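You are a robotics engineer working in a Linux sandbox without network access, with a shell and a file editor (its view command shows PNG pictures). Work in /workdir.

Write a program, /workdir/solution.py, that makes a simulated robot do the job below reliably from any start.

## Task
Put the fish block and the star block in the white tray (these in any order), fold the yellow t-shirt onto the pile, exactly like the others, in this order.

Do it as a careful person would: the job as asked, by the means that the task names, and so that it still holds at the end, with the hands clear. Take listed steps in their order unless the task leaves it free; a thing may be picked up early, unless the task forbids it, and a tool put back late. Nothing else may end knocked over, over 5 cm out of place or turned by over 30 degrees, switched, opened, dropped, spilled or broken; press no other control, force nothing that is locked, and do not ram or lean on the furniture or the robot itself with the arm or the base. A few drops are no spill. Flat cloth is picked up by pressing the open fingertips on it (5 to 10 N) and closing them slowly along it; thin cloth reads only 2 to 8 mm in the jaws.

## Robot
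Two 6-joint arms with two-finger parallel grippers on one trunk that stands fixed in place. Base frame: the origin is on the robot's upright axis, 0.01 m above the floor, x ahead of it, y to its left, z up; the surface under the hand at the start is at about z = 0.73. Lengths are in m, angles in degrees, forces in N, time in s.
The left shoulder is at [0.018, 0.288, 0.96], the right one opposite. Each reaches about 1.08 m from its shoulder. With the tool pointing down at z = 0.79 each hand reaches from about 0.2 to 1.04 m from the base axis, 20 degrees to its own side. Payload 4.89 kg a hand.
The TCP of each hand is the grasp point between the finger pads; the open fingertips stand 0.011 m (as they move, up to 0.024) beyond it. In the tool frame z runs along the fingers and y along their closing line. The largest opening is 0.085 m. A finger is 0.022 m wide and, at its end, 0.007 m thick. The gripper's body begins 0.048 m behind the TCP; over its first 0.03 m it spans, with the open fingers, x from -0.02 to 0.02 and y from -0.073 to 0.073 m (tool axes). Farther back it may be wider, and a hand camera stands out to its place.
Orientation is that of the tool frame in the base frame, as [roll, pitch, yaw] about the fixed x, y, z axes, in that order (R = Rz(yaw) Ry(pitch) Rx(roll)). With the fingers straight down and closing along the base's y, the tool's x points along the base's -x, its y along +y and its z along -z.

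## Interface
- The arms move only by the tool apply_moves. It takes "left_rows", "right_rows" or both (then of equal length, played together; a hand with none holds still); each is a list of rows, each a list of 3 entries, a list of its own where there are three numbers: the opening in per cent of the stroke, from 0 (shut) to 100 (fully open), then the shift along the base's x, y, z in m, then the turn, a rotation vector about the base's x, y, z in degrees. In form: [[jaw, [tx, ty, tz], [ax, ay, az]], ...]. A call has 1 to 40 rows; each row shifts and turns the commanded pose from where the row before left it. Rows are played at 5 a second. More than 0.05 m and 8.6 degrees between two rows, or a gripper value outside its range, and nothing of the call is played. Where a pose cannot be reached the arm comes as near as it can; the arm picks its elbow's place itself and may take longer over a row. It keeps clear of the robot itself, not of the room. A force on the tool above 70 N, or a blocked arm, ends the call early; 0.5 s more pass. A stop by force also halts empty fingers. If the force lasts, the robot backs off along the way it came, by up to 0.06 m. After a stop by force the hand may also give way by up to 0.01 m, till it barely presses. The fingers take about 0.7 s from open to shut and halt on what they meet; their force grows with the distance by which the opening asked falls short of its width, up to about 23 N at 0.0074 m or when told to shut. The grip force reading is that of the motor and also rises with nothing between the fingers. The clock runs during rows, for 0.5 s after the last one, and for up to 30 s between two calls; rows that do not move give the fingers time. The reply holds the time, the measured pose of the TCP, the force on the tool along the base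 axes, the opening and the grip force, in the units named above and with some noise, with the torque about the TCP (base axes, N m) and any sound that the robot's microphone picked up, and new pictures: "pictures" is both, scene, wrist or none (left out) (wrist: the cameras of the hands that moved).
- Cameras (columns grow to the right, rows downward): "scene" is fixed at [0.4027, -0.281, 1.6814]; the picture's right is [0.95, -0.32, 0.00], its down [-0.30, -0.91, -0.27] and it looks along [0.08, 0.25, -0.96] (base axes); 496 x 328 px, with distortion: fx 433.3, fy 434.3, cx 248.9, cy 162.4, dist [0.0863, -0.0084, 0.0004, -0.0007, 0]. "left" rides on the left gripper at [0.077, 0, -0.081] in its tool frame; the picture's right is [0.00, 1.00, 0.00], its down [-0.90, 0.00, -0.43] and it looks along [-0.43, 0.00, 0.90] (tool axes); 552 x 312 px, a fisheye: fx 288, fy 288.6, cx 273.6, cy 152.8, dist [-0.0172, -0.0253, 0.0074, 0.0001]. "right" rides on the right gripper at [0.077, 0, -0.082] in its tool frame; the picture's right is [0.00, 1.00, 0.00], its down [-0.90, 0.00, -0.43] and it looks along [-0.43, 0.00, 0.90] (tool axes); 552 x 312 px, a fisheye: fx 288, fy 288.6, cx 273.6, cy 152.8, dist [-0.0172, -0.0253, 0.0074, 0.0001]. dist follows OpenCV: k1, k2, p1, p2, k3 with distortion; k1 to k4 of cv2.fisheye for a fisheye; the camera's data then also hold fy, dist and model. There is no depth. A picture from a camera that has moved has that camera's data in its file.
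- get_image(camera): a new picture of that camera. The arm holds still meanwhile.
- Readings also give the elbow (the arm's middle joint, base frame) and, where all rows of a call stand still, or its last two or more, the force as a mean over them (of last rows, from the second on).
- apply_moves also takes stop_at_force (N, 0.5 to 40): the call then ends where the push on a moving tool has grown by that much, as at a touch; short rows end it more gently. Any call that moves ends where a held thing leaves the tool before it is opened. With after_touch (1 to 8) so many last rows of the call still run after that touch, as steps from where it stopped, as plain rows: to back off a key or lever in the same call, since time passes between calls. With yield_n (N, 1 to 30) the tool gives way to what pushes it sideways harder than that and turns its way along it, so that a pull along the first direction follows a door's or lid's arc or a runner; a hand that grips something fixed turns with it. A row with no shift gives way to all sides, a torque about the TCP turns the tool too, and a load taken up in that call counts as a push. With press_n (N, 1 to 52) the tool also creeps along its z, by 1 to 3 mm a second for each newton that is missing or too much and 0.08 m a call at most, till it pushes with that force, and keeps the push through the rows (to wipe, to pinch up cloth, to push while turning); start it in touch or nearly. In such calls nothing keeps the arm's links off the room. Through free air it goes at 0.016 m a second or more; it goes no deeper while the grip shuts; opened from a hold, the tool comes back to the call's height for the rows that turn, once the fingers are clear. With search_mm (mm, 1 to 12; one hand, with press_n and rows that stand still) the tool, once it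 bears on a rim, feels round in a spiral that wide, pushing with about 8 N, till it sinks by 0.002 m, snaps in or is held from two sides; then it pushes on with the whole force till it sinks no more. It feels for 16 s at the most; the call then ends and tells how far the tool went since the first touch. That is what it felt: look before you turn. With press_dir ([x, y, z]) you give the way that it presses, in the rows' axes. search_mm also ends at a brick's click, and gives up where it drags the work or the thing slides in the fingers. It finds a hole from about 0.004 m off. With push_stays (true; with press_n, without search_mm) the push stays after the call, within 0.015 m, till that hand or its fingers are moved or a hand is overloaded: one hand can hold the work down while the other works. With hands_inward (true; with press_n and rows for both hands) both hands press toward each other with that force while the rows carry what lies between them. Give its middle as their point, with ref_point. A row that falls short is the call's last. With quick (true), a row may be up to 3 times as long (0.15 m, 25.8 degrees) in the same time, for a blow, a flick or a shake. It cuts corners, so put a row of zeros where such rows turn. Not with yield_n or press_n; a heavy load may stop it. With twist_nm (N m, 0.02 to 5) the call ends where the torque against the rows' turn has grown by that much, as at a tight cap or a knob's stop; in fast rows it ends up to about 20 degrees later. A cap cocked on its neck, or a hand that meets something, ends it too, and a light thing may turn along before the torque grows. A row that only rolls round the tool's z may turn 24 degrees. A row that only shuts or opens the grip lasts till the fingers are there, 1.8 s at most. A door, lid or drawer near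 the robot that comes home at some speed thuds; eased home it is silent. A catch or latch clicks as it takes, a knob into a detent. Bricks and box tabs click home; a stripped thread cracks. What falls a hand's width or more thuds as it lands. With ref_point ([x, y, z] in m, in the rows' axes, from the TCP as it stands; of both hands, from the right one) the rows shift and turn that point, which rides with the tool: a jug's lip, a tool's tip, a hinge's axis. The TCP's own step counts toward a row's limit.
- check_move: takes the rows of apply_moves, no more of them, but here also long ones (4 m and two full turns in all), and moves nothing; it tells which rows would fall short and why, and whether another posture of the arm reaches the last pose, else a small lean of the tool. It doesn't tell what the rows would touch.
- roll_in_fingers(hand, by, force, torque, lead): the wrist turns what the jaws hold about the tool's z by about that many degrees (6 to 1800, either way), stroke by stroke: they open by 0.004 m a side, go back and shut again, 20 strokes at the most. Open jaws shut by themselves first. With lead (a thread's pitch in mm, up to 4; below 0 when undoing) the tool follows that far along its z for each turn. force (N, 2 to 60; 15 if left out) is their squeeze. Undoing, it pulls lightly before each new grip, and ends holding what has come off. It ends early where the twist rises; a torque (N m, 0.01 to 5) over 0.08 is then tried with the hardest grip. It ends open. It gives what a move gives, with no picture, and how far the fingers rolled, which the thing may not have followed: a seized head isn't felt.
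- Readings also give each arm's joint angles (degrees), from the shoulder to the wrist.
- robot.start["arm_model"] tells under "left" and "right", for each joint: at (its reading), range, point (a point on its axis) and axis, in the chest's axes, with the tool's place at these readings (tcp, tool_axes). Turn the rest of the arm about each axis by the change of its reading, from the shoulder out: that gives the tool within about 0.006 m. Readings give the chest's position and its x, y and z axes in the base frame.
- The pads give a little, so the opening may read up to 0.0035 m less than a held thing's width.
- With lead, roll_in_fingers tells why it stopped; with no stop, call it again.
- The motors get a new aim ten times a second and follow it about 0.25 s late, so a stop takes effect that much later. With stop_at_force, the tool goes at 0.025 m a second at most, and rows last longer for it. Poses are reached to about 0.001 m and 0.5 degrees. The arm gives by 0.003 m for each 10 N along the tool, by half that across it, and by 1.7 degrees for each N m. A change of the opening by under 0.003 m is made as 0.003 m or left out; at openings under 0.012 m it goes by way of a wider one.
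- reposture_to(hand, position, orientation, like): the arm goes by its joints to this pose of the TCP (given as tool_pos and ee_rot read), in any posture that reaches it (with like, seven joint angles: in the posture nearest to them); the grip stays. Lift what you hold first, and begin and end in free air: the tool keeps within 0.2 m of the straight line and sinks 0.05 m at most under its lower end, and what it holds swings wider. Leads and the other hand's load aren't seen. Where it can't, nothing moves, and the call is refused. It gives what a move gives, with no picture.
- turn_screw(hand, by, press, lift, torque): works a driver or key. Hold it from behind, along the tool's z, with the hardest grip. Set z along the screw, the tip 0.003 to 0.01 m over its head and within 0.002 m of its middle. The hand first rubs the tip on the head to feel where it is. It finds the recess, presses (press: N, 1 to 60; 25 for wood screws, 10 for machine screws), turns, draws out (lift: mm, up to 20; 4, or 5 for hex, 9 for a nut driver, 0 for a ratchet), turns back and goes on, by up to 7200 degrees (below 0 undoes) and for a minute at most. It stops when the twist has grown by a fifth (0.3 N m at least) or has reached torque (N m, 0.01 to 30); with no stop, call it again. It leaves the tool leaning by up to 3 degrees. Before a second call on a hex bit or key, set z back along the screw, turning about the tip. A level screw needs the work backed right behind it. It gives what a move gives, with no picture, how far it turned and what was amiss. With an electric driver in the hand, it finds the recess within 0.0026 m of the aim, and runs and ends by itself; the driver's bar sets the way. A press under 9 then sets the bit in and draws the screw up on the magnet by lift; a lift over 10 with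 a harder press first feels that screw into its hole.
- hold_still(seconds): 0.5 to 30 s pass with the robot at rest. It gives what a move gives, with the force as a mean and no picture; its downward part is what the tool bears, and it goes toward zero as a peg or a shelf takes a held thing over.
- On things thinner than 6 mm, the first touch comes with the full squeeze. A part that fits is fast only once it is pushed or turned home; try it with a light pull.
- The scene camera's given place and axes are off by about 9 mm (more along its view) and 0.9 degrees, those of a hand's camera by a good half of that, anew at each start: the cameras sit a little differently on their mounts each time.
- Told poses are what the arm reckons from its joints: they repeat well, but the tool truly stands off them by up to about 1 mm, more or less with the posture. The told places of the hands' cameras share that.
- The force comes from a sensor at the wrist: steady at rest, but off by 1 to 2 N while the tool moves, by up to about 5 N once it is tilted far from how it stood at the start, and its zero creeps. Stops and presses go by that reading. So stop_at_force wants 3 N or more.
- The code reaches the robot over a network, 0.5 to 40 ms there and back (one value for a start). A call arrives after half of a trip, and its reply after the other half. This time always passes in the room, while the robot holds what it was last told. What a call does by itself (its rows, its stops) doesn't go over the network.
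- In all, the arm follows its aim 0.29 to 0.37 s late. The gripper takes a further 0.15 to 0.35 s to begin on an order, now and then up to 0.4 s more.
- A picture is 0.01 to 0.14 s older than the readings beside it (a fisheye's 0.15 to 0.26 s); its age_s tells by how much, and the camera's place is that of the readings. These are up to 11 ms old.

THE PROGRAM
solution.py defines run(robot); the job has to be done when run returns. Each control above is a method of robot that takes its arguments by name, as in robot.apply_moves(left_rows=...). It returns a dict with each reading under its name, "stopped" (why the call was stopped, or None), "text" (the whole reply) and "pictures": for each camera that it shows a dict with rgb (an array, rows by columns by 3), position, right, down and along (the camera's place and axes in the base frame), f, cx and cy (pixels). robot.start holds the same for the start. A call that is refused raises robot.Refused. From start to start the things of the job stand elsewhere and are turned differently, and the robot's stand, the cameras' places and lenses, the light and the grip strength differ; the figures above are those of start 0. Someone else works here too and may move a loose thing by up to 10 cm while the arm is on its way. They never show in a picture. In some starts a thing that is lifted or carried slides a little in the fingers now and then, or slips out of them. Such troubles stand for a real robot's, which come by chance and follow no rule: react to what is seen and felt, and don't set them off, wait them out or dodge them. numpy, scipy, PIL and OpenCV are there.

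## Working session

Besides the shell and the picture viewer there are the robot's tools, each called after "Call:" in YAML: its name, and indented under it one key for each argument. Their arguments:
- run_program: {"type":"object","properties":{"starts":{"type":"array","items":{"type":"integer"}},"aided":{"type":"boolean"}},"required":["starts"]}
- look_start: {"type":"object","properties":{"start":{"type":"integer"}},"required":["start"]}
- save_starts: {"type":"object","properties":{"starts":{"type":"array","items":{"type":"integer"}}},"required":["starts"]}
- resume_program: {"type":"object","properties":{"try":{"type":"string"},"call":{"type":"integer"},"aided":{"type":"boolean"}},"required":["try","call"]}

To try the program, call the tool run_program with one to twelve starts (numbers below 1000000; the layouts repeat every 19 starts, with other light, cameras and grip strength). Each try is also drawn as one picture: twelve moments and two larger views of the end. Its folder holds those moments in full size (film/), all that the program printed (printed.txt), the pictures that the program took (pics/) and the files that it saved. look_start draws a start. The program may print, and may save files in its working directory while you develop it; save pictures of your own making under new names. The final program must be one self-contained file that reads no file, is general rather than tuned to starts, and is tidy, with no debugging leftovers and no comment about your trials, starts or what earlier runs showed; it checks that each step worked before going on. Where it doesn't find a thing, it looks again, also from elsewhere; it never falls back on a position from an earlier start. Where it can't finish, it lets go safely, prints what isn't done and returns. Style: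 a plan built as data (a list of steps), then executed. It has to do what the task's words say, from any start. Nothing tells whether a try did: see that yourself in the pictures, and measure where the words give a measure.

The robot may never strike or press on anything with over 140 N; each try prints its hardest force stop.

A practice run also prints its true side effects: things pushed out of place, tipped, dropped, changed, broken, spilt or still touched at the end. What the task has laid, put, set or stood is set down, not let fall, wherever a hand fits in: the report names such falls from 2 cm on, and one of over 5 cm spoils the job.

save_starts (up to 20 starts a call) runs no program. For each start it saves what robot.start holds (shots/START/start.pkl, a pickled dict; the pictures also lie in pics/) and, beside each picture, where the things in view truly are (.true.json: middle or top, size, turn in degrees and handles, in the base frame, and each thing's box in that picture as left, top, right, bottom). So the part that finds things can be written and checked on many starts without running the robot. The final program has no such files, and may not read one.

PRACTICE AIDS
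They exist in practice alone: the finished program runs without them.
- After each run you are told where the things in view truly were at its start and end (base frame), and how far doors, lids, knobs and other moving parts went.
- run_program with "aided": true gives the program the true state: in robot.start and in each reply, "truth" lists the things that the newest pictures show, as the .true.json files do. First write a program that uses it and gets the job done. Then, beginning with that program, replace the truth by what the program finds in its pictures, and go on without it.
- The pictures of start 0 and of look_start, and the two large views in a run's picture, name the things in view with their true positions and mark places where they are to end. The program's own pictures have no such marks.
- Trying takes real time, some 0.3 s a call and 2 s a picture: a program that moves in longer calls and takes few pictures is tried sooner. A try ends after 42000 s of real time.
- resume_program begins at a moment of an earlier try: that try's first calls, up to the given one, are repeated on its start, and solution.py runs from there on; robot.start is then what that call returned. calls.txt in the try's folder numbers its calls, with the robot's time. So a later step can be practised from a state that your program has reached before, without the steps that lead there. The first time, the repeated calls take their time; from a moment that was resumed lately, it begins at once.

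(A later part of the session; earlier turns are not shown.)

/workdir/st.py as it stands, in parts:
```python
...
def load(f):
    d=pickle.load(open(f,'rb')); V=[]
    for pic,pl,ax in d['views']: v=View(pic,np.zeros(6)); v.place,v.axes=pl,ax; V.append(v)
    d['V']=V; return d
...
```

```bash
cd /workdir && cat src/d_job.py src/x_dev.py mk.sh st.py fake.py lib.py
```

```text
# ---------------------------------------------------------------- the job

ANY_TWIST = np.arange(-150.0, 151.0, 30.0)
TRIES = 4


class Job:
    """What is known of the table and the things on it, and the skills that work on them."""

    def __init__(self, robot):
        self.robot = robot
        self.arms = Arms(robot)
        self.mounts = {hand: np.zeros(6) for hand in HANDS}
        self.z = 0.74
        self.table = self.white = self.stock = self.work = self.cloth = self.heap = self.pile = None
        self.blocks = {}

    def out_of_way(self, hand, places):
        """A pose for the other hand that leaves these places to this one."""
        out = np.clip((INWARD[hand] * np.array(places)[:, 1]).max() + 0.42, 0.4, 0.95)
        return {OTHER[hand]: self.arms.rest_pose(OTHER[hand], self.z + 0.2, out)}

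    # ------------------------------------------------------------ looking

    def snap(self, hand):
        return View(self.robot.get_image(camera=hand)["pictures"][hand], self.mounts[hand])

    def look(self, place, height, aims=(-10.0,), hands=HANDS, twists=ANY_TWIST):
        """Views of a place from above, with the other hand out of the way."""
        target, views = np.r_[place, self.z], []
        options = {hand: viewing_poses(hand, self.arms.now[hand], target, height, aims, twists) for hand in hands}
        hand = min(options, key=lambda hand: options[hand][0])
        for stand in options[hand][1]:
            self.arms.go({hand: stand, **self.out_of_way(hand, [place, stand[XY]])}, self.z + 0.12, wait=2)
            views.append(self.snap(hand))
        return views

    def seek(self, what, finder, place, height, aims=(-10.0,)):
        """What the finder makes of views of a place; where it finds nothing, of higher and turned ones."""
        for higher, twists in ((0.0, ANY_TWIST), (0.06, (60.0, 90.0)), (0.12, (-60.0, -90.0))):
            views = self.look(place, height + higher, aims, twists=twists)
            found = finder(views) if views else None
            if found is not None:
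                return found
        raise Trouble(f"{what} is not to be found")

    def overview(self, out=0.33):
        views = []
        for x, tilt in ((0.5, -22.0), (0.62, 6.0), (0.74, 32.0)):
            self.arms.go({hand: pose((x, -out * INWARD[hand]), self.z + 0.55, (tilt, 0.0), jaw=100.0)
                          for hand in HANDS}, self.z + 0.15, wait=2)
            views += [self.snap(hand) for hand in HANDS]
        return views

    def see_white_tray(self):
        """Find the white tray and the blocks in and round it; gives the names of those that are seen."""
        def finder(views):
            frame = find_tray(views, self.table, self.white.frame.origin, WHITE_TRAY, 0.12)
            return frame and (frame, {name: find_block(views, self.table, name, frame.origin) for name in self.blocks})

        frame, blocks = self.seek("the white tray", finder, self.white.frame.origin, 0.3)
        self.white.frame = Frame(frame.origin, self.white.frame.angle + wrap(frame.angle - self.white.frame.angle, 180))
        seen = {name: block for name, block in blocks.items() if block}
        self.blocks.update(seen)
        self.white.grips = free_grips(self.white.frame, self.blocks.values())
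        return list(seen)

    def see_block(self, name):
        for _ in range(2):
            near = self.blocks[name].origin
            try:
                self.blocks[name] = self.seek("it", lambda views: find_block(views, self.table, name, near), near, 0.24)
                return self.blocks[name]
            except Trouble:
                self.blocks[name] = find_block(self.overview(), self.table, name) or self.blocks[name]
        raise Trouble(f"the {name} block is not to be found")

    def see_pile(self, near):
        return self.seek("the pile", lambda views: find_pile(views, self.table, near), near, 0.36, (0.0, -20.0))

    def see_stock_tray(self):
        last = self.stock.frame
        frame = self.seek("the pile's tray", lambda views: find_tray(views, self.table, last.origin, STOCK_TRAY, 0.1),
                          last.origin, 0.36, (0.0, -20.0))
        self.stock.frame = Frame(frame.origin, last.angle + wrap(frame.angle - last.angle, 180.0))

    def see_shirt(self, near, up, height, aims=(-10.0,)):
        return self.seek("the shirt", lambda views: find_cloth(views, near, self.z + up), near, height, aims)

    def see_flat(self, up, guides=(0.5, 0.5)):
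        points = self.see_shirt(self.work.frame.at([0.18, self.work.draw / 2]), up, 0.46, (2.0, -22.0))
        self.cloth = Cloth(points, self.work.frame.angle, guides)
        return self.cloth

    # ------------------------------------------------------------ getting to know the table

    def survey(self):
        for out in (0.33, 0.18, 0.5):
            views = self.overview(out)
            self.table = Table(views, self.z)
            self.blocks = {name: find_block(views, self.table, name) for name in BLOCK_COLOURS}
            shirts = find_yellow_things(views, self.table)
            if shirts and all(self.blocks.values()):
                self.pile, self.heap = shirts
                return
        raise Trouble("the blocks and the shirts are not all to be seen")

    def feel_table(self):
        places = self.table.patch.points[::4, ::4].reshape(-1, 2)
        things = np.array([self.pile, self.heap] + [block.origin for block in self.blocks.values()])
        room = np.minimum(length(places[:, None] - things).min(-1) - 0.2, self.table.margin(places) - 0.04)
        spot = places[(np.minimum(room, 0.05) - 0.1 * abs(arm_distances(places).min(-1) - 0.55)
                       - (places[:, 0] < 0.35)).argmax()]
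        hand = HANDS[arm_distances(spot).argmin()]
        self.arms.go({hand: pose(spot, self.z + 0.04, yaw=bearing(spot - ARM_AXIS[hand][XY]))}, self.z + 0.1, 0.15)
        if self.arms.move([self.arms.here([hand], -0.08)], speed=0.02, stop_at_force=4):
            raise Trouble("the table is not to be felt")
        self.arms.move([{**self.arms.here([hand]), "rows": 6}], press_n=3)
        self.z = self.table.z = self.arms.now[hand][Z]

    def calibrate_cameras(self):
        for _ in range(3):
            places = {name: block.origin for name, block in self.blocks.items()}
            middle = np.mean(list(places.values()), 0)
            views = {hand: [view for height, aim, twist in ((0.26, -10, -70), (0.4, -6, 0), (0.24, -10, 70), (0.33, -14, 140))
                            for view in self.look(middle, height, [aim], [hand], [twist * INWARD[hand]])]
                     for hand in HANDS}
            mounts, worst = calibrate(views, places, self.z)
            self.blocks = {name: find_block(views["right"], self.table, name, place) or self.blocks[name]
                           for name, place in places.items()}
            if worst < 4:
                self.mounts = mounts
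                return
        raise Trouble("the cameras' views do not agree")

    def note_trays(self):
        try:
            frame, _ = self.see_pile(self.pile)
        except Trouble:
            self.pile, self.heap = self.heap, self.pile
            frame, _ = self.see_pile(self.pile)
        self.stock = Tray(STOCK_TRAY, frame, frame, STOCK_GRIPS)
        near = self.blocks["boat"].origin
        frame = self.seek("the white tray", lambda views: find_tray(views, self.table, near, WHITE_TRAY, 0.1), near, 0.36)
        self.white = Tray(WHITE_TRAY, frame, frame, [])

    # ------------------------------------------------------------ blocks and trays

    def is_stowed(self, name, slack=0.02):
        """Whether the block lies inside the rim, and near a corner so that it leaves room."""
        block, tray = self.blocks[name], self.white.frame
        return (tray.outside(WHITE_TRAY, block.at(rectangle(BLOCK_SIDE))).max() < -0.001
                and length(tray.at(SLOTS) - block.origin).min() < slack)

    def stow(self, name):
        for _ in range(2 * TRIES):
            if name in self.see_white_tray() and self.is_stowed(name):
                return
            block = self.see_block(name)
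            others = [other for other in self.blocks.values() if other is not block]
            (hand, track), = stowing(block, self.white.frame, others, self.z).items()
            if self.grasp(hand, track, 78.0, BLOCK_SIDE):
                if self.arms.move(stations({hand: track[1:3]}), speed=0.15):
                    self.arms.move([{hand: track[3]}], stop_at_force=5)
                self.blocks[name] = Frame(self.arms.now[hand][XY], self.white.frame.angle)
                self.arms.let_go([hand], 66.0, 0.07)
        raise Trouble(f"the {name} block does not stay in the fingers or the tray")

    def grasp(self, hand, track, wide, thickness):
        """Feel down round something this thick and shut the fingers; where that fails, draw back."""
        arms, stand = self.arms, track[0]
        arms.go({hand: altered(stand, 0.042, wide), **self.out_of_way(hand, track)}, self.z + 0.11, 0.15)
        if arms.move([{hand: altered(stand, 0.0, wide)}], stop_at_force=5):
            arms.move([{hand: stand}, {"rows": 4}])
            if -0.004 < arms.width(hand) - thickness < 0.005 and arms.width(hand) > 0.0015:
                return True
        arms.let_go([hand], wide, 0.07)
        return False

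    def slide(self, tray, see, goal, obstacles, tolerance):
        """Slide a tray to the goal by its rim; see() finds it anew."""
        for _ in range(2 * TRIES):
            see()
            if length(tray.outline() - goal.at(rectangle(tray.size, 6))).max() < tolerance:
                return
            (hand, track), = dragging(self.table, tray, goal, obstacles).items()
            if self.grasp(hand, track, 21.0, 0.0045):
                self.arms.move(stations({hand: track[1:]}), speed=0.14, spin=30.0)
                end = self.arms.now[hand]
                moved = Frame(end[XY], tray.frame.angle + end[YAW] - track[0, YAW])
                tray.frame = Frame(moved.at(-tray.frame.local(track[0, XY])), moved.angle)
                self.arms.let_go([hand], 17.0, 0.08)
        raise Trouble("a tray does not go where it should")

    def make_room(self):
        points = self.see_shirt(self.heap, 0.01, 0.42)
        self.heap, heap = points.mean(0), hull(points)
        self.work, place = arrangement(self.table, self.white, self.stock, heap, reachable_cuffs(find_cuffs(points)))
        self.slide(self.white, self.see_white_tray, place, np.r_[heap, self.stock.outline()], 0.015)

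    def fetch_pile(self):
        dock = Frame(self.cloth.frame.at([-DOCK_BEHIND_CREASE, 0.0]), self.cloth.frame.angle)
        self.slide(self.stock, self.see_stock_tray, dock, np.r_[hull(self.cloth.points), self.white.outline()], 0.012)

    def return_trays(self):
        for tray, see, other in ((self.stock, self.see_stock_tray, self.white), (self.white, self.see_white_tray, self.stock)):
            if tray and other and tray.frame is not tray.home:
                obstacles = other.outline() if self.cloth is None else np.r_[other.outline(), hull(self.cloth.points)]
                self.slide(tray, see, tray.home, obstacles, 0.02)

    # ------------------------------------------------------------ the shirt

    def handle_cloth(self, stroke):
        """Pinch the cloth, lead it along the stroke and let go; tells whether the pinch took."""
        arms, tracks = self.arms, stroke.assigned(self.z)[1]
        if tracks is None:
            raise Trouble("the hands cannot get at the shirt")
        arms.go({hand: altered(track[0], 0.005, stroke.jaw) for hand, track in tracks.items()}, self.z + 0.11, 0.12)
        arms.pinch(tracks)
        held = all(arms.width(hand) > 0.0012 for hand in tracks)
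        if held and not arms.move(stations(tracks)[1:], stroke.speed, 60.0):
            arms.move(stations(tracks)[-1:], stroke.speed)
        arms.let_go(tracks, 35.0, 0.05)
        return held

    def spread(self):
        for _ in range(TRIES):
            cuffs = find_cuffs(self.see_shirt(self.heap, 0.01, 0.42))
            if self.handle_cloth(spreading(cuffs, self.work.frame, self.z)):
                return
        raise Trouble("the sleeves do not stay in the fingers")

    def flatten(self):
        cloth = self.see_flat(0.004)
        for _ in range(TRIES):
            corners = [cloth.far_corner(side) - [0.012, side * 0.012] for side in (1, -1)]
            self.handle_cloth(shaking_out(cloth.frame.at(corners), self.work.frame, self.z))
            cloth = self.see_flat(0.004)
            if cloth.length > 0.94 * SHIRT_LENGTH and cloth.width(0.3) > 0.92 * SHIRT_WIDTH:
                return
        raise Trouble("the shirt does not come flat")

    def fold_side(self, first):
        side = self.work.first_side if first else -self.work.first_side
        folded = (1.0, 0.0) if self.work.first_side > 0 else (0.0, 1.0)
        for _ in range(TRIES):
            cloth = self.cloth
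            other = side * np.median([cloth.edge(along, -side) for along in (0.2, 0.25, 0.3)])
            left = (cloth.width(0.25) + FOLDED_WIDTH) / 2 if first else FOLDED_WIDTH
            done = self.handle_cloth(side_fold(cloth, side, other + left, self.z, abs(self.work.draw) * first))
            self.see_flat(0.006, folded if first or not done else (0.5, 0.5))
            if done:
                return
        raise Trouble("a side of the shirt does not fold in")

    def fold_across(self):
        for _ in range(TRIES):
            if self.handle_cloth(cross_fold(self.cloth, self.z)):
                self.cloth = Cloth(self.see_shirt(self.cloth.frame.at([0.29, 0.0]), 0.012, 0.36), self.cloth.frame.angle)
                return
            self.see_flat(0.006)
        raise Trouble("the shirt does not fold across")

    def stack(self):
        _, pile = self.see_pile(self.stock.frame.origin)
        for _ in range(TRIES):
            if self.handle_cloth(carrying(self.cloth, pile, self.z)):
                self.cloth = None
                self.see_shirt(pile.origin, PILE_HEIGHT + 0.01, 0.4, (0.0, -20.0))
                return
        raise Trouble("the folded shirt does not stay in the fingers")

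    def clear_hands(self):
        self.arms.go({hand: altered(self.arms.rest_pose(hand, self.z + 0.3, 0.42), jaw=100.0) for hand in HANDS},
                     self.z + 0.15)


# ---------------------------------------------------------------- the plan

@dataclass
class Step:
    what: str
    skill: object
    arguments: tuple = ()
    always: bool = False


PLAN = [
    Step("look over the table", Job.survey),
    Step("feel the table's height", Job.feel_table),
    Step("calibrate the hand cameras", Job.calibrate_cameras),
    Step("note where the trays stand", Job.note_trays),
    Step("put the fish block in the white tray", Job.stow, ("fish",)),
    Step("put the star block in the white tray", Job.stow, ("star",)),
    Step("make room for folding", Job.make_room),
    Step("spread the shirt", Job.spread),
    Step("lay the shirt flat", Job.flatten),
    Step("fold the first side in", Job.fold_side, (True,)),
    Step("fold the second side in", Job.fold_side, (False,)),
    Step("fold the shirt across", Job.fold_across),
    Step("slide the pile near", Job.fetch_pile),
    Step("lay the shirt on the pile", Job.stack),
    Step("slide the trays back", Job.return_trays, always=True),
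    Step("take the hands away", Job.clear_hands, always=True),
]


def run(robot):
    job, going = Job(robot), True
    for step in PLAN:
        if not (going or step.always):
            print(f"Not done: {step.what}.")
            continue
        try:
            step.skill(job, *step.arguments)
        except (Trouble, robot.Refused) as trouble:
            print(f"Not done: {step.what}: {trouble}.")
            going = False

# ---- development only
import time, os, pickle
np.set_printoptions(precision=3,suppress=True,linewidth=200)
START=int(os.getcwd().split('start')[-1].split('_')[0]) if 'start' in os.getcwd() else 0
def log(*a):
    with open('log.txt','a') as f: print(*a,file=f)
class Spy:
    def __init__(s,r):
        s.r=r; s.start=r.start; s.Refused=r.Refused; s.T={}; s.n=0; s.note(r.start)
    def note(s,r):
        for t in sorted(r.get('truth',[]) or [],key=lambda t:t.get('centre',[0,0,0])[2]): s.T[t['name']]=t
    def __getattr__(s,name):
        def call(**k):
            t0=time.time(); r=getattr(s.r,name)(**k); s.n+=1; s.note(r)
            if name=='apply_moves':
                hs=[h for h in HANDS if h+'_rows' in k]
                log(f"#{s.n} t={r['t']:.1f} real {time.time()-t0:.0f}",*[x for x in k if 'rows' not in x],*[f"{h[0]} {np.array(r[h+'_tool_pos'])} F {r[h+'_contact_force']} w {r[h+'_width']}" for h in hs])
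                odd=[l[:200] for l in r['text'].split('\n') if not l.startswith(('t:','left_','right_','chest','left joints','right joints','pictures','stops so far'))]
                if odd: log('ODD',odd)
            if name=='get_image': log(f'#{s.n} picture',k['camera'])
            return r
        return call
STEP=['']
def _wrap(cls,name,after):
    f=getattr(cls,name)
    def g(s,*a,**k):
        r=f(s,*a,**k); after(s,r,*a); return r
    setattr(cls,name,g)
def _look(s,r,*a): s.last=r
def _shirt(s,r,*a):
    s.k=getattr(s,'k',0)+1
    pickle.dump(dict(step=STEP[0],views=[(v.picture,v.place,v.axes) for v in s.last],points=r.astype('f4'),z=s.z,up=a[1],T=dict(s.robot.T),n=s.robot.n,mounts=s.mounts,
        work=s.work and (s.work.frame.origin,s.work.frame.angle,s.work.draw),table=(s.table.normals,s.table.offsets),blocks={n:(b.origin,b.angle) for n,b in s.blocks.items()},
        trays=[(t.home.origin,t.home.angle,t.frame.origin,t.frame.angle) for t in (s.white,s.stock)]),open('c%02d.pkl'%s.k,'wb'))
_wrap(Job,'look',_look); _wrap(Job,'see_shirt',_shirt)
_wrap(Job,'feel_table',lambda s,r:log('INFO z',round(s.z,4),s.robot.T.get('fish block',{}).get('foot_top_z')))
_wrap(Job,'make_room',lambda s,r:log('INFO work',s.work))
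_wrap(Job,'see_flat',lambda s,r,*a:log('INFO flat L %.3f A %.3f'%(r.length,r.area),np.array([r.width(a) for a in (.015,.05,.1,.2,.3,.35)]),'ang %.1f'%wrap(r.frame.angle-s.work.frame.angle)))
_wrap(Arms,'pinch',lambda s,r,h:log('INFO pinch',*[f'{k[0]} w {s.width(k)} tilt {length(s.now[k][TILT]):.0f}' for k in h]))
def _step(st):
    f=getattr(Job,st.skill.__name__)
    def g(job,*a):
        STEP[0]=st.what; log('STEP',st.what,'cpu %.0f'%time.process_time()); f(job,*a)
    st.skill=g
for st in PLAN: _step(st)
_run=run
def run(robot): _run(Spy(robot))
#!/bin/bash
# mk.sh [extra dev files]
cd /workdir; cat src/a_arm.py src/b_see.py src/c_plan.py src/d_job.py src/x_dev.py "$@" > solution.py
# st.py RUN starts.. [-k regex on step] [-r res] [-c cols]: top-down stage pictures
from lib import *
import sys,re,argparse
def load(f):
    d=pickle.load(open(f,'rb')); V=[]
    for pic,pl,ax in d['views']: v=View(pic,np.zeros(6)); v.place,v.axes=pl,ax; V.append(v)
    d['V']=V; return d
def top(d,F,half,res,z,grid=True):
    p=Patch(F,half,res); im=np.full(p.points.shape[:2]+(3,),np.nan)
    for v in d['V']:
        a=np.dstack([v.sample(v.picture['rgb'][...,k],p.points,z) for k in range(3)]); im=np.where(np.isnan(im),a,im)
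    im=np.nan_to_num(im).astype('u1')
    if grid: im[ndimage.binary_dilation((abs(wrap(p.local,.05))<res*.51).all(-1),np.ones((2,2)))]=(0,0,255)
    return im,p
if __name__=='__main__':
    ap=argparse.ArgumentParser(); ap.add_argument('run'); ap.add_argument('starts',nargs='*'); ap.add_argument('-k',default='flat|fold the|on the pile'); ap.add_argument('-r',type=float,default=.002); ap.add_argument('-c',type=int,default=6); ap.add_argument('-H',type=float,default=.24); A=ap.parse_args()
    ims=[]
    for s in A.starts or sorted((f.split('start')[1] for f in glob.glob(f'runs/{A.run}_start*')),key=int):
        for f in sorted(glob.glob(f'runs/{A.run}_start{s}/c*.pkl')):
            if not re.search(A.k,pickle.load(open(f,'rb'))['step']): continue
            d=load(f); im,p=top(d,Frame((d['points'].max(0)+d['points'].min(0))/2.,d['work'][1] if d['work'] else 0.),A.H,A.r,d['z']+d['up'])
            cv2.putText(im,f"{s} {f[-7:-4]} #{d['n']}",(3,12),0,.42,(200,0,200),1); ims.append(im)
    show(ims,A.c)
# dry run of solution.py against a kinematic stand-in with stubbed perception: fake.py [stands]
import sys,os,pickle,numpy as np,io,contextlib,traceback
from scipy.spatial.transform import Rotation as Rot
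from multiprocessing import Pool
sys.path.insert(0,'/workdir'); import cam,cv2
W=pickle.load(open('/workdir/worlds.pkl','rb'))
def one(i):
    os.makedirs(f'/tmp/dry_start{i}',exist_ok=True); os.chdir(f'/tmp/dry_start{i}'); open('log.txt','w')
    import solution as S
    w={n:S.Frame(*v) for n,v in W[i].items()}; tb=S.Table.__new__(S.Table); tb.z=.74; T=w['table']; J=[]; worst=[1,0]
    tb.patch=S.Patch(S.Frame(np.array([0.7, 0.0]), 0.0), 1.25, 0.005); tb.normals=S.heading(T.angle+np.arange(4)*90.); tb.offsets=tb.normals@T.origin-[0,0,1.2,.81]
    class Fake:
        class Refused(Exception): pass
        def __init__(s): s.start=cam.start(i if os.path.exists(f'/workdir/shots/{i}') else 5); s.s=dict(s.start); s.s['text']='t: 0'
        def apply_moves(s,**k):
            s.s['stopped']=None; Q={}
            for h in S.HANDS:
                p=np.array(s.s[h+'_tool_pos']); R=Rot.from_euler('xyz',s.s[h+'_ee_rot'],degrees=True); m=3 if k.get('quick') else 1; Q[h]=[]
                for j,d,r in k.get(h+'_rows',[]):
                    assert np.linalg.norm(d)<=.05*m and np.linalg.norm(r)<=8.6*m,(d,r)
                    p=p+d; R=Rot.from_rotvec(r,degrees=True)*R; n=len(k[h+'_rows']); s.s[h+'_width']={40:.046,0:.004}.get(j,j*.00085); Q[h].append(S.pose_of_tool(h,p,R.as_matrix(),j))
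                    if 'stop_at_force' in k and Q[h][-1][2]<.7401: s.s['stopped']='force'; break
                Q[h]=np.array(Q[h] or [J[0].arms.now[h]])
                if not S.Posture(h,Q[h]).possible().all(): print('IMPOSSIBLE',S.STEP[0],h,S.Posture(h,Q[h]).stretch.max().round(3))
                s.s[h+'_tool_pos']=p.tolist(); s.s[h+'_ee_rot']=R.as_euler('xyz',degrees=True).tolist()
            if S.arm_gap(Q).min()<.004: print('GAP %.3f'%S.arm_gap(Q).min(),S.STEP[0],S.arm_gap(Q).argmin(),n)
            worst[0]=min(worst[0],S.arm_gap(Q).min()); s.s['t']+=.5+n/5; worst[1]=s.s['t']; return dict(s.s)
    S._wrap(S.Job,'__init__',lambda s,r,*a:J.append(s))
    class V: picture=place=axes=None
    S.Job.snap=lambda s,h:V(); S.Table=lambda *a:tb; S.find_block=lambda v,t,n,near=None:J[0].blocks.get(n) or w[n]
    S.find_yellow_things=lambda *a:[w['stock'].origin,w['heap'].origin]; S.calibrate=lambda *a:(J[0].mounts,0)
    cur=lambda n:(lambda F:S.Frame(F.origin,F.angle))(getattr(J[0],n).frame if getattr(J[0],n) else w[n])
    S.find_tray=lambda v,t,g,size,sp:cur('white' if size is S.WHITE_TRAY else 'stock'); S.find_pile=lambda *a:(cur('stock'),cur('stock'))
    G=S.Patch(S.Frame(np.zeros(2),0),.45,.0015).points.reshape(-1,2); a,l=G.T; done=[]
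    S._wrap(S.Job,'handle_cloth',lambda *x:done.append(S.STEP[0]))
    def cloth(*x):
        if 'spread the shirt' not in done: return w['heap'].at(G[S.length(G)<np.interp(S.bearing(G),np.arange(0,360,10),S.HEAP_RADII,period=360)])
        k=J[0].work; s=k.first_side; m=(a>-.01+.4*np.maximum(abs(l)-.055,0))&(a<.365)&((abs(l)<.143)|(abs(l)<.183)&(a<.14)); d=k.draw
        m,d={'spread the shirt':((a>.04)&(a<.3)&((abs(l)<.143)|(abs(l)<.22)&(a<.1)),0),'lay the shirt flat':(m,0),'fold the first side in':(m&(s*l<.088),d+.018*s),
             'fold the second side in':(m&(abs(l)<.088),d)}.get(done[-1],((abs(l)<.088)&(a>.18)&(a<.375),d))
        return k.frame.at(G[m]+[0,d])
    S.find_cloth=cloth; out=io.StringIO()
    with contextlib.redirect_stdout(out):
        try: S.run(Fake())
        except Exception: print(traceback.format_exc()[-700:])
    return '%d gap %.3f t %.0f '%(i,*worst)+' | '.join(x for x in out.getvalue().split('\n') if x and not(x.startswith('Not done') and x.count(':')==1))
if __name__=='__main__':
    with Pool(2,maxtasksperchild=1) as P:
        for o in P.imap(one,[int(a) for a in sys.argv[1:]] or list(W)): print(o)
from cam import *
import time
for f in ('a_arm','b_see','c_plan'): exec(open(f'/workdir/src/{f}.py').read())
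np.set_printoptions(precision=1,suppress=True,linewidth=220)
def err(F,t,per):
    if F is None: return 'None'
    p=np.array(t.get('centre',t.get('top'))[:2]); return '%4.1f/%4.1f'%(1000*length(F.origin-p),wrap(F.angle-t['yaw'],per))
```

```bash
cd /workdir && grep -v ODD runs/024_start2/log.txt | sed -n '/slide the pile near/,$p' | cut -c1-170 | head -150
```

```text
STEP slide the pile near cpu 22
#110 t=202.2 real 3 quick l [0.45 0.4  0.94] F [-0.6, -0.9, 0.1] w 0.085 r [ 1.038 -0.105  0.982] F [-1.8, -0.6, 1.1] w 0.0846
#111 picture right
#112 t=203.8 real 2 quick l [0.45  0.401 0.94 ] F [-0.1, 0.1, 0.6] w 0.085 r [ 1.012 -0.134  0.984] F [-0.8, -0.8, 0.0] w 0.0846
#113 picture right
#114 t=206.7 real 3 quick l [0.45  0.401 0.94 ] F [-0.3, -0.1, -0.2] w 0.085 r [ 1.058 -0.116  0.805] F [-0.3, -0.7, 1.3] w 0.0179
#115 t=209.0 real 2 stop_at_force r [ 1.058 -0.116  0.762] F [-0.2, -0.3, 1.0] w 0.0179
#116 t=210.5 real 3 r [ 1.058 -0.116  0.76 ] F [-0.9, -0.4, 3.7] w 0.0066
#117 t=212.4 real 4 r [ 0.898 -0.148  0.761] F [2.0, 1.2, 4.5] w 0.0062
#118 t=214.2 real 2 r [ 0.899 -0.149  0.842] F [0.3, -0.2, 0.2] w 0.0148
#119 t=216.6 real 2 quick l [0.45  0.401 0.94 ] F [-0.6, -0.7, 0.1] w 0.085 r [ 0.962 -0.122  0.982] F [-2.1, -0.1, 0.3] w 0.085
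#120 picture right
#121 t=218.2 real 1 quick l [0.45  0.401 0.94 ] F [-0.4, 0.2, 0.7] w 0.085 r [ 0.953 -0.158  0.996] F [-0.5, 0.6, 0.3] w 0.085
#122 picture right
#123 t=222.7 real 4 quick l [0.451 0.502 0.941] F [-0.2, -0.9, 0.3] w 0.085 r [ 0.914 -0.144  0.8  ] F [-0.1, 0.1, 0.5] w 0.0183
#124 t=225.1 real 3 stop_at_force r [ 0.914 -0.145  0.76 ] F [0.2, 0.2, 0.9] w 0.0183
#125 t=226.9 real 2 r [ 0.914 -0.145  0.831] F [-0.4, -0.8, 0.0] w 0.0183
#126 t=228.9 real 2 quick l [0.45  0.4   0.941] F [-0.1, 0.4, -0.2] w 0.085 r [ 0.955 -0.064  0.983] F [0.8, -1.0, 1.0] w 0.0846
#127 picture right
#128 t=230.6 real 1 quick l [0.45  0.4   0.941] F [-0.4, 0.2, 0.4] w 0.085 r [ 0.92  -0.059  0.996] F [-0.1, 0.0, -0.3] w 0.0846
#129 picture right
#130 t=232.6 real 2 quick l [0.45  0.501 0.94 ] F [-0.4, -0.4, 0.6] w 0.085 r [ 0.915 -0.146  0.802] F [0.0, 0.0, 0.3] w 0.0179
#131 t=234.8 real 2 stop_at_force r [ 0.915 -0.146  0.761] F [-0.3, 0.2, 0.5] w 0.0179
#132 t=236.8 real 4 r [ 0.915 -0.146  0.761] F [0.2, 0.1, 0.5] w 0.0039
#133 t=243.4 real 14 r [0.711 0.081 0.761] F [0.0, -0.4, -0.1] w 0.0039
#134 t=245.6 real 3 r [0.711 0.081 0.841] F [0.7, -0.1, -0.4] w 0.0148
#135 t=247.8 real 2 quick l [0.45  0.404 0.941] F [-0.2, 0.3, 0.7] w 0.085 r [ 0.771 -0.012  0.986] F [2.1, -0.3, 0.1] w 0.085
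#136 picture right
#137 t=249.2 real 1 quick l [0.451 0.438 0.941] F [0.0, 0.0, 0.6] w 0.085 r [0.755 0.018 1.004] F [0.7, 0.0, 0.2] w 0.085
#138 picture right
STEP lay the shirt on the pile cpu 24
#139 t=251.0 real 2 quick l [0.451 0.406 0.941] F [0.2, 0.4, 0.3] w 0.085 r [ 0.773 -0.01   0.986] F [2.5, -0.4, 0.3] w 0.085
#140 picture right
#141 t=252.4 real 1 quick l [0.451 0.439 0.941] F [-0.6, -0.5, 0.5] w 0.085 r [0.758 0.02  1.005] F [0.4, -0.6, -0.2] w 0.085
#142 picture right
#143 t=255.5 real 19 quick l [0.665 0.092 0.761] F [-0.6, 0.4, 7.3] w 0.0476 r [ 0.61  -0.032  0.763] F [-0.1, -0.6, 3.0] w 0.0468
#144 t=258.8 real 106 press_n l [0.665 0.092 0.764] F [-2.0, 0.9, 7.0] w 0.007 r [ 0.611 -0.032  0.764] F [-0.7, -0.4, 7.4] w 0.0059
INFO pinch r w 0.0059 tilt 0 l w 0.007 tilt 0
#145 t=263.7 real 118 l [ 0.881 -0.012  0.814] F [-1.4, 0.1, 1.1] w 0.0062 r [ 0.83  -0.139  0.814] F [-1.0, 0.4, 0.9] w 0.0059
#146 t=265.5 real 34 l [ 0.881 -0.012  0.864] F [-1.2, 0.2, -0.5] w 0.0296 r [ 0.829 -0.139  0.867] F [-0.5, -0.2, -0.3] w 0.03
#147 t=268.4 real 4 quick l [0.45  0.402 0.951] F [-0.3, -0.8, 0.8] w 0.0296 r [ 0.774 -0.014  1.024] F [1.9, -0.7, 0.1] w 0.085
#148 picture right
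#149 t=269.8 real 1 quick l [0.45  0.437 0.951] F [0.3, -0.2, -0.1] w 0.0296 r [0.758 0.016 1.042] F [0.7, 0.3, -0.2] w 0.085
#150 picture right
STEP slide the trays back cpu 25
#151 t=271.5 real 1 quick l [0.45  0.406 0.951] F [-0.2, 0.0, 0.4] w 0.0296 r [ 0.772 -0.011  0.984] F [2.0, -0.2, 0.5] w 0.085
#152 picture right
#153 t=272.9 real 1 quick l [0.45  0.44  0.952] F [-0.3, -0.2, 0.9] w 0.0296 r [0.757 0.019 1.002] F [0.2, -0.2, -0.6] w 0.085
#154 picture right
#155 t=275.1 real 4 quick l [0.45  0.499 0.952] F [-0.9, -0.1, 1.0] w 0.0296 r [0.708 0.08  0.802] F [1.2, 0.0, 0.6] w 0.0179
#156 t=277.4 real 25 stop_at_force r [0.708 0.08  0.761] F [0.0, -0.1, 1.5] w 0.0179
#157 t=279.3 real 25 r [0.708 0.08  0.761] F [0.8, 0.1, 3.2] w 0.0043
#158 t=284.7 real 80 r [ 0.952 -0.138  0.761] F [-3.4, -0.7, 3.4] w 0.0043
#159 t=286.5 real 20 r [ 0.953 -0.138  0.84 ] F [0.0, -0.4, -0.5] w 0.0148
#160 t=288.5 real 2 quick l [0.45  0.401 0.952] F [-0.7, 0.5, 0.7] w 0.0296 r [ 0.976 -0.073  0.98 ] F [0.4, -0.7, 0.1] w 0.085
#161 picture right
#162 t=290.1 real 1 quick l [0.45  0.401 0.952] F [-0.7, 0.0, -0.4] w 0.0296 r [ 0.939 -0.068  0.989] F [0.5, -0.4, -0.5] w 0.085
#163 picture right
#164 t=293.9 real 3 quick l [0.45  0.401 0.952] F [-0.4, 0.1, -0.3] w 0.0296 r [ 0.933 -0.139  0.805] F [-0.5, -0.4, 0.2] w 0.0179
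#165 t=296.2 real 2 stop_at_force r [ 0.933 -0.139  0.763] F [-0.2, -0.7, 0.1] w 0.0179
#166 t=297.8 real 6 r [ 0.933 -0.139  0.76 ] F [-0.4, -0.6, 3.2] w 0.0066
#167 t=302.1 real 13 r [ 1.057 -0.116  0.76 ] F [-3.0, -1.4, 3.1] w 0.0062
#168 t=303.8 real 6 r [ 1.059 -0.116  0.842] F [-0.1, -0.4, 0.1] w 0.0148
#169 t=306.5 real 2 quick l [0.45  0.401 0.952] F [-0.5, 0.3, 0.0] w 0.0296 r [ 1.037 -0.105  0.983] F [-1.7, -0.5, 0.2] w 0.085
#170 picture right
#171 t=308.1 real 1 quick l [0.45  0.401 0.952] F [-0.6, -0.2, 0.8] w 0.0296 r [ 1.011 -0.134  0.985] F [-0.7, 0.0, 0.0] w 0.085
#172 picture right
#173 t=311.9 real 3 quick l [0.45  0.401 0.952] F [-0.5, 0.4, 0.4] w 0.0296 r [ 1.043 -0.085  0.806] F [-0.7, -0.3, 0.5] w 0.0175
#174 t=314.2 real 17 stop_at_force r [ 1.043 -0.085  0.764] F [-0.6, -0.5, 0.8] w 0.0175
#175 t=315.8 real 13 r [ 1.043 -0.085  0.761] F [-0.2, -0.7, 3.7] w 0.0059
#176 t=318.7 real 12 r [ 0.849 -0.054  0.762] F [3.4, -0.4, 6.0] w 0.0055
#177 t=320.5 real 12 r [ 0.848 -0.053  0.842] F [-0.6, 0.0, -0.1] w 0.0148
#178 t=323.1 real 2 quick l [0.45  0.408 0.952] F [-0.6, -0.5, 0.7] w 0.0296 r [ 0.929 -0.025  0.979] F [0.3, -0.4, 0.2] w 0.085
#179 picture right
#180 t=324.8 real 2 quick l [0.45  0.408 0.952] F [-0.4, -0.5, 0.5] w 0.0296 r [ 0.893 -0.022  0.993] F [0.4, -0.3, 0.3] w 0.085
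#181 picture right
#182 t=328.7 real 4 quick l [0.45  0.401 0.952] F [-0.8, 0.8, 0.7] w 0.0296 r [ 0.869 -0.089  0.804] F [-0.2, -0.1, 0.1] w 0.0183
#183 t=331.0 real 2 stop_at_force r [ 0.869 -0.089  0.763] F [-0.5, -0.3, 0.5] w 0.0183
#184 t=332.6 real 8 r [ 0.869 -0.089  0.76 ] F [1.2, 0.4, 3.2] w 0.0066
#185 t=336.9 real 10 r [ 1.058 -0.117  0.76 ] F [-3.0, -0.7, 3.8] w 0.0062
#186 t=338.6 real 3 r [ 1.059 -0.117  0.841] F [0.5, -0.6, -0.5] w 0.0148
#187 t=341.3 real 3 quick l [0.45  0.401 0.952] F [-0.7, 0.1, 0.4] w 0.0296 r [ 1.038 -0.105  0.983] F [-1.9, -0.8, 0.5] w 0.085
#188 picture right
#189 t=342.9 real 1 quick l [0.45  0.401 0.952] F [-0.6, -0.2, 0.1] w 0.0296 r [ 1.011 -0.134  0.985] F [-0.5, -0.3, 0.1] w 0.085
#190 picture right
#191 t=346.7 real 3 quick l [0.45  0.401 0.952] F [-0.6, 0.2, 0.8] w 0.0296 r [ 1.033 -0.082  0.805] F [-0.7, -0.3, 0.8] w 0.0175
#192 t=348.9 real 14 stop_at_force r [ 1.033 -0.082  0.763] F [-0.5, -0.5, 0.4] w 0.0175
#193 t=350.5 real 9 r [ 1.034 -0.082  0.761] F [-0.1, -0.3, 3.5] w 0.0062
#194 t=353.5 real 14 r [ 0.862 -0.102  0.762] F [2.8, 0.8, 4.8] w 0.0055
#195 t=355.3 real 7 r [ 0.862 -0.103  0.843] F [-0.7, 0.0, -0.3] w 0.0148
#196 t=357.9 real 2 quick l [0.45  0.401 0.952] F [0.1, -0.2, 0.1] w 0.0296 r [ 0.941 -0.071  0.98 ] F [0.4, -0.9, 0.0] w 0.085
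#197 picture right
#198 t=359.5 real 1 quick l [0.45  0.401 0.952] F [-0.2, -0.2, 0.5] w 0.0296 r [ 0.904 -0.066  0.993] F [0.0, -0.2, -0.2] w 0.085
#199 picture right
#200 t=363.2 real 3 quick l [0.45  0.401 0.952] F [0.5, 0.0, 0.1] w 0.0296 r [ 0.883 -0.139  0.805] F [-0.2, -0.6, 0.4] w 0.0175
#201 t=365.5 real 2 stop_at_force r [ 0.883 -0.139  0.763] F [-0.5, -0.8, 0.9] w 0.0175
#202 t=367.1 real 6 r [ 0.883 -0.139  0.76 ] F [-0.7, 1.0, 3.5] w 0.0066
#203 t=371.3 real 12 r [ 1.058 -0.116  0.761] F [-3.3, -1.4, 4.8] w 0.0062
#204 t=373.0 real 3 r [ 1.059 -0.116  0.842] F [-0.2, -0.4, 0.3] w 0.0148
#205 t=375.7 real 2 quick l [0.45  0.401 0.952] F [-0.1, 0.4, 0.7] w 0.0296 r [ 1.037 -0.106  0.983] F [-1.7, -0.7, 0.9] w 0.0846
#206 picture right
#207 t=377.3 real 1 quick l [0.45  0.401 0.952] F [-0.1, -0.3, 0.8] w 0.0296 r [ 1.011 -0.135  0.984] F [-1.1, -0.5, -0.1] w 0.0846
#208 picture right
#209 t=381.1 real 3 quick l [0.45  0.401 0.952] F [-0.7, -0.4, 0.5] w 0.0296 r [ 1.033 -0.082  0.805] F [-0.2, -0.5, 0.9] w 0.0175
#210 t=383.3 real 9 stop_at_force r [ 1.033 -0.082  0.763] F [-0.7, -0.1, 0.8] w 0.0175
#211 t=384.9 real 6 r [ 1.033 -0.082  0.761] F [0.3, 0.0, 3.4] w 0.0062
#212 t=387.9 real 7 r [ 0.862 -0.103  0.761] F [1.8, 0.5, 4.5] w 0.0059
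#213 t=389.6 real 4 r [ 0.862 -0.103  0.842] F [-0.2, -0.9, 0.7] w 0.0148
#214 t=392.3 real 2 quick l [0.45  0.401 0.952] F [0.0, -0.2, 0.3] w 0.0296 r [ 0.941 -0.07   0.98 ] F [0.6, 0.2, 0.2] w 0.085
#215 picture right
#216 t=393.9 real 1 quick l [0.45  0.401 0.952] F [-0.2, 0.0, 0.4] w 0.0296 r [ 0.905 -0.066  0.993] F [0.1, -0.1, -0.3] w 0.085
#217 picture right
#218 t=397.6 real 3 quick l [0.45  0.401 0.952] F [-0.6, -0.7, 0.7] w 0.0296 r [ 0.885 -0.139  0.805] F [-0.5, -0.3, 0.7] w 0.0175
#219 t=399.9 real 2 stop_at_force r [ 0.885 -0.139  0.762] F [-1.1, -0.6, 0.9] w 0.0175
#220 t=401.4 real 6 r [ 0.884 -0.139  0.76 ] F [-0.5, -0.5, 3.5] w 0.0066
#221 t=405.6 real 9 r [ 1.059 -0.117  0.76 ] F [-3.0, -1.7, 3.5] w 0.0062
#222 t=407.4 real 2 r [ 1.059 -0.117  0.841] F [0.2, -1.0, -0.5] w 0.0148
STEP take the hands away cpu 29
#223 t=410.2 real 2 quick l [0.45  0.421 1.04 ] F [-0.1, -0.7, 0.3] w 0.085 r [ 0.449 -0.42   1.04 ] F [0.1, 0.0, -0.1] w 0.085
```

```bash
cd /workdir && cat cam.py | head -60; python st.py 024 0 1 2 8 13 -k 'across|on the pile' -r 0.001 -H 0.16 -c 4; python - <<'E'
import pickle,glob,numpy as np
for s in (0,1,2,8,13):
    f=sorted(glob.glob(f'/workdir/runs/024_start{s}/c*.pkl'))[-1]
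    d=pickle.load(open(f,'rb'))
    for k,v in d['T'].items():
        if 'shirt' in k or 'stock' in k: print(s,k,{a:b for a,b in v.items() if a not in('name','box')})
E
```

```text
import numpy as np, cv2, pickle, json, glob
def project(pic,P):
    d=np.asarray(P,float)-np.asarray(pic['position'])
    x,y,z=d@np.asarray(pic['right']),d@np.asarray(pic['down']),d@np.asarray(pic['along'])
    k=pic['dist']
    if pic['model']=='fisheye':
        r=np.hypot(x,y)+1e-9; th=np.arctan2(r,z); t2=th*th
        s=th*(1+t2*(k[0]+t2*(k[1]+t2*(k[2]+t2*k[3]))))/r
        u,v=x*s,y*s; ok=th<1.15
    else:
        ok=z>0.05; z=np.where(ok,z,1); a,b=x/z,y/z; r2=a*a+b*b; ok=ok&(r2<1.5)
        g=1+r2*(k[0]+r2*(k[1]+r2*k[4]))
        u=a*g+2*k[2]*a*b+k[3]*(r2+2*a*a); v=b*g+k[2]*(r2+2*b*b)+2*k[3]*a*b
    u=u*pic['f']+pic['cx']; v=v*pic['fy']+pic['cy']
    h,w=pic['rgb'].shape[:2]
    return u,v,ok&(u>=0)&(v>=0)&(u<=w-1)&(v<=h-1)
def ortho(pic,z,x0,x1,y0,y1,res):
    xs=np.arange(x1,x0,-res); ys=np.arange(y1,y0,-res)
    X,Y=np.meshgrid(xs,ys,indexing='ij')
    u,v,ok=project(pic,np.stack([X,Y,np.full_like(X,z)],-1))
    im=cv2.remap(pic['rgb'],u.astype('f4'),v.astype('f4'),cv2.INTER_CUBIC)
    im[~ok]=0
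    return im,ok
def start(i): return pickle.load(open(f'/workdir/shots/{i}/start.pkl','rb'))
def truth(i):
    th={}
    for f in glob.glob(f'/workdir/shots/{i}/pics/*.true.json'):
        for t in json.load(open(f))['things']: th[t['name']]=t
    return th
def loadpic(p):
    d=json.load(open(p[:-4]+'.json')); d['rgb']=cv2.imread(p)[...,::-1].copy()
    for k in('position','right','down','along','dist'): d[k]=np.array(d[k])
    return d
def survey(i): return pickle.load(open(f'/workdir/runs/00{6 if i<10 else 7}_start{i}/survey.pkl','rb'))
def D(i): return pickle.load(open(glob.glob(f'/workdir/runs/0[12][019]_start{i}/D.pkl')[0],'rb'))
DS=[i for i in range(19,38) if i not in(26,28)]
def show(ims,cols,sc=1):
    ims=[cv2.resize(np.ascontiguousarray(i),None,fx=sc,fy=sc,interpolation=cv2.INTER_CUBIC if sc>1 else cv2.INTER_AREA) for i in ims]
    H=max(i.shape[0] for i in ims);W=max(i.shape[1] for i in ims); o=np.zeros((H*((len(ims)+cols-1)//cols),W*cols,3),np.uint8)
    for k,i in enumerate(ims): o[k//cols*H:k//cols*H+i.shape[0],k%cols*W:k%cols*W+i.shape[1]]=i
    cv2.imwrite('/workdir/view/z.png',o[...,::-1])
0 yellow t-shirt {'centre': [0.775, -0.129, 0.787], 'corners': [[0.71, -0.241, 0.798], [0.875, -0.204, 0.79], [0.839, -0.027, 0.789], [0.688, -0.041, 0.785]], 'top_z': 0.812, 'own_corners': [[0.709, -0.193, 0.784], [0.686, -0.052, 0.788], [0.771, -0.075, 0.788], [0.744, -0.132, 0.786]], 'lies_open': 0.31, 'neck': [0.676, -0.144, 0.777]}
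0 stock tray {'centre': [0.767, -0.131, 0.736], 'size': [0.21, 0.25, 0.011], 'yaw': 103.0, 'tilt': 0, 'foot_top_z': [0.73, 0.741]}
0 folded yellow t-shirt {'centre': [0.769, -0.134, 0.765], 'size': [0.18, 0.199, 0.02], 'yaw': 104.0, 'tilt': 0, 'foot_top_z': [0.755, 0.775]}
1 yellow t-shirt {'centre': [0.549, 0.255, 0.797], 'corners': [[0.528, 0.143, 0.813], [0.67, 0.246, 0.8], [0.567, 0.377, 0.804], [0.432, 0.271, 0.803]], 'top_z': 0.821, 'own_corners': [[0.634, 0.214, 0.797], [0.557, 0.165, 0.799], [0.511, 0.189, 0.798], [0.55, 0.215, 0.789]], 'lies_open': 0.28, 'neck': [0.612, 0.181, 0.79]}
1 stock tray {'centre': [0.551, 0.251, 0.746], 'size': [0.21, 0.25, 0.011], 'yaw': -145.0, 'tilt': 0, 'foot_top_z': [0.74, 0.751]}
1 folded yellow t-shirt {'centre': [0.553, 0.253, 0.775], 'size': [0.18, 0.199, 0.02], 'yaw': -144.0, 'tilt': 0, 'foot_top_z': [0.765, 0.785]}
2 yellow t-shirt {'centre': [0.788, -0.039, 0.789], 'corners': [[0.666, -0.072, 0.792], [0.828, -0.158, 0.788], [0.902, -0.004, 0.787], [0.748, 0.077, 0.78]], 'top_z': 0.809, 'own_corners': [[0.709, -0.042, 0.787], [0.758, 0.035, 0.788], [0.776, 0.042, 0.787], [0.757, -0.039, 0.785]], 'lies_open': 0.3, 'neck': [0.696, 0.001, 0.777]}
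2 stock tray {'centre': [0.789, -0.041, 0.738], 'size': [0.21, 0.25, 0.011], 'yaw': 64.0, 'tilt': 0, 'foot_top_z': [0.733, 0.744]}
2 folded yellow t-shirt {'centre': [0.788, -0.044, 0.767], 'size': [0.18, 0.199, 0.02], 'yaw': 65.0, 'tilt': 0, 'foot_top_z': [0.757, 0.777]}
8 yellow t-shirt {'centre': [0.523, 0.163, 0.789], 'corners': [[0.531, 0.039, 0.811], [0.65, 0.189, 0.783], [0.525, 0.283, 0.788], [0.406, 0.165, 0.788]], 'top_z': 0.814, 'own_corners': [[0.642, 0.196, 0.779], [0.551, 0.084, 0.785], [0.506, 0.114, 0.785], [0.55, 0.194, 0.791]], 'lies_open': 0.29, 'neck': [0.587, 0.091, 0.779]}
8 stock tray {'centre': [0.529, 0.16, 0.737], 'size': [0.21, 0.25, 0.011], 'yaw': -135.0, 'tilt': 0, 'foot_top_z': [0.731, 0.742]}
8 folded yellow t-shirt {'centre': [0.531, 0.162, 0.766], 'size': [0.18, 0.199, 0.02], 'yaw': -134.0, 'tilt': 0, 'foot_top_z': [0.755, 0.776]}
13 yellow t-shirt {'centre': [0.77, -0.06, 0.794], 'corners': [[0.694, -0.167, 0.803], [0.869, -0.128, 0.797], [0.835, 0.039, 0.791], [0.668, 0.006, 0.804]], 'top_z': 0.814, 'own_corners': [[0.7, -0.125, 0.791], [0.694, -0.024, 0.79], [0.75, 0.004, 0.79], [0.755, -0.104, 0.789]], 'lies_open': 0.3, 'neck': [0.672, -0.081, 0.783]}
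13 stock tray {'centre': [0.766, -0.059, 0.742], 'size': [0.21, 0.25, 0.011], 'yaw': 98.0, 'tilt': 0, 'foot_top_z': [0.736, 0.747]}
13 folded yellow t-shirt {'centre': [0.767, -0.062, 0.771], 'size': [0.18, 0.199, 0.02], 'yaw': 99.0, 'tilt': 0, 'foot_top_z': [0.761, 0.781]}
```

View /workdir/view/z.png

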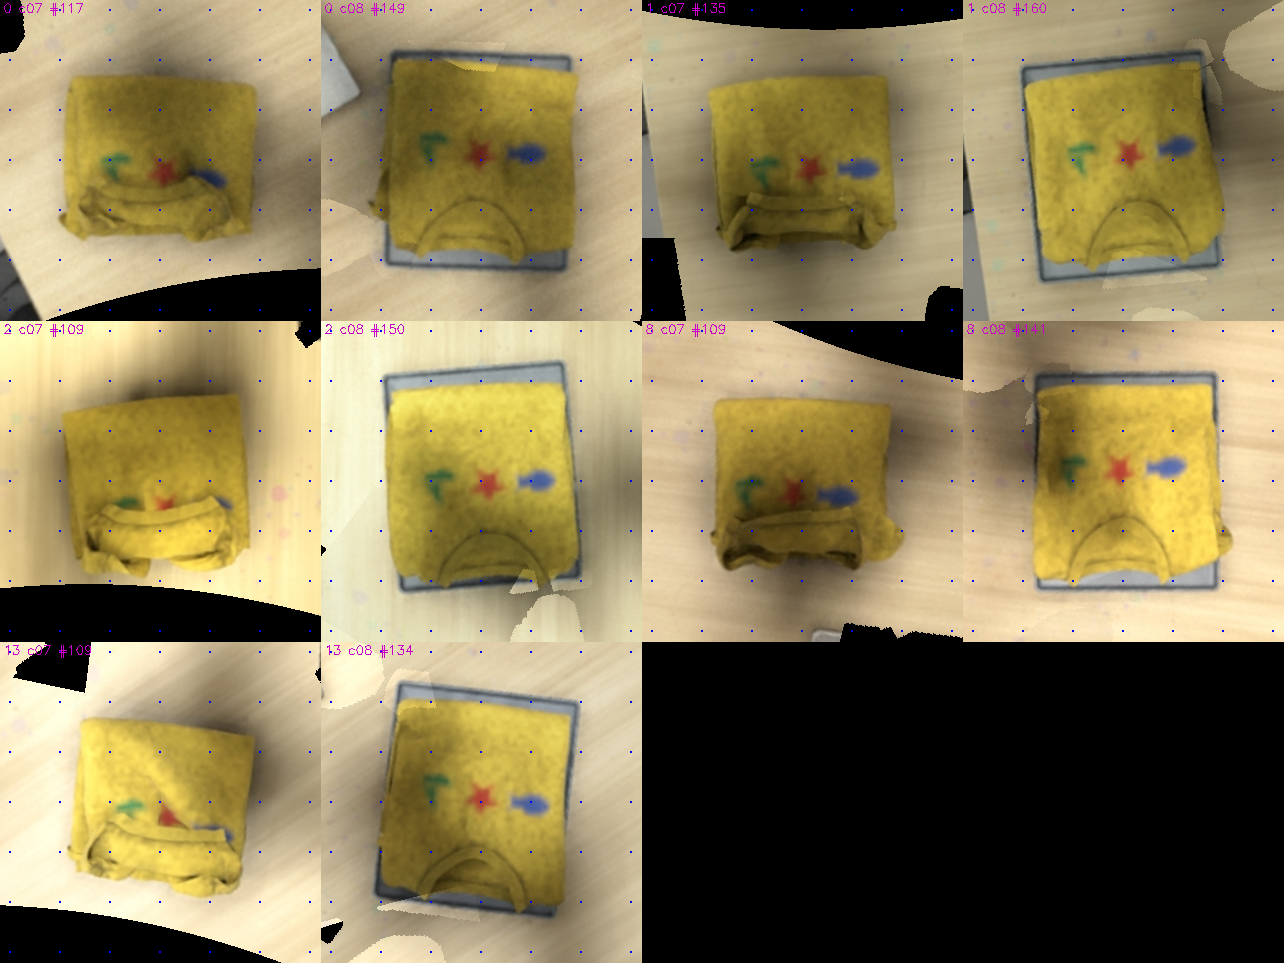

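```bash
cd /workdir && python st.py 024 0 1 2 8 13 -k 'side' -r 0.0014 -H 0.21 -c 4; ls runs/024_start0 runs/024_start0/film | head -40
```

```text
runs/024_start0:
c01.pkl
c02.pkl
c03.pkl
c04.pkl
c05.pkl
c06.pkl
c07.pkl
c08.pkl
calls.txt
film
film.png
log.txt
pics
printed.txt
solution.py

runs/024_start0/film:
00_0s.png
01_20s.png
02_42s.png
03_61s.png
04_81s.png
05_108s.png
06_144s.png
07_174s.png
08_208s.png
09_249s.png
10_295s.png
11_338s.png
```

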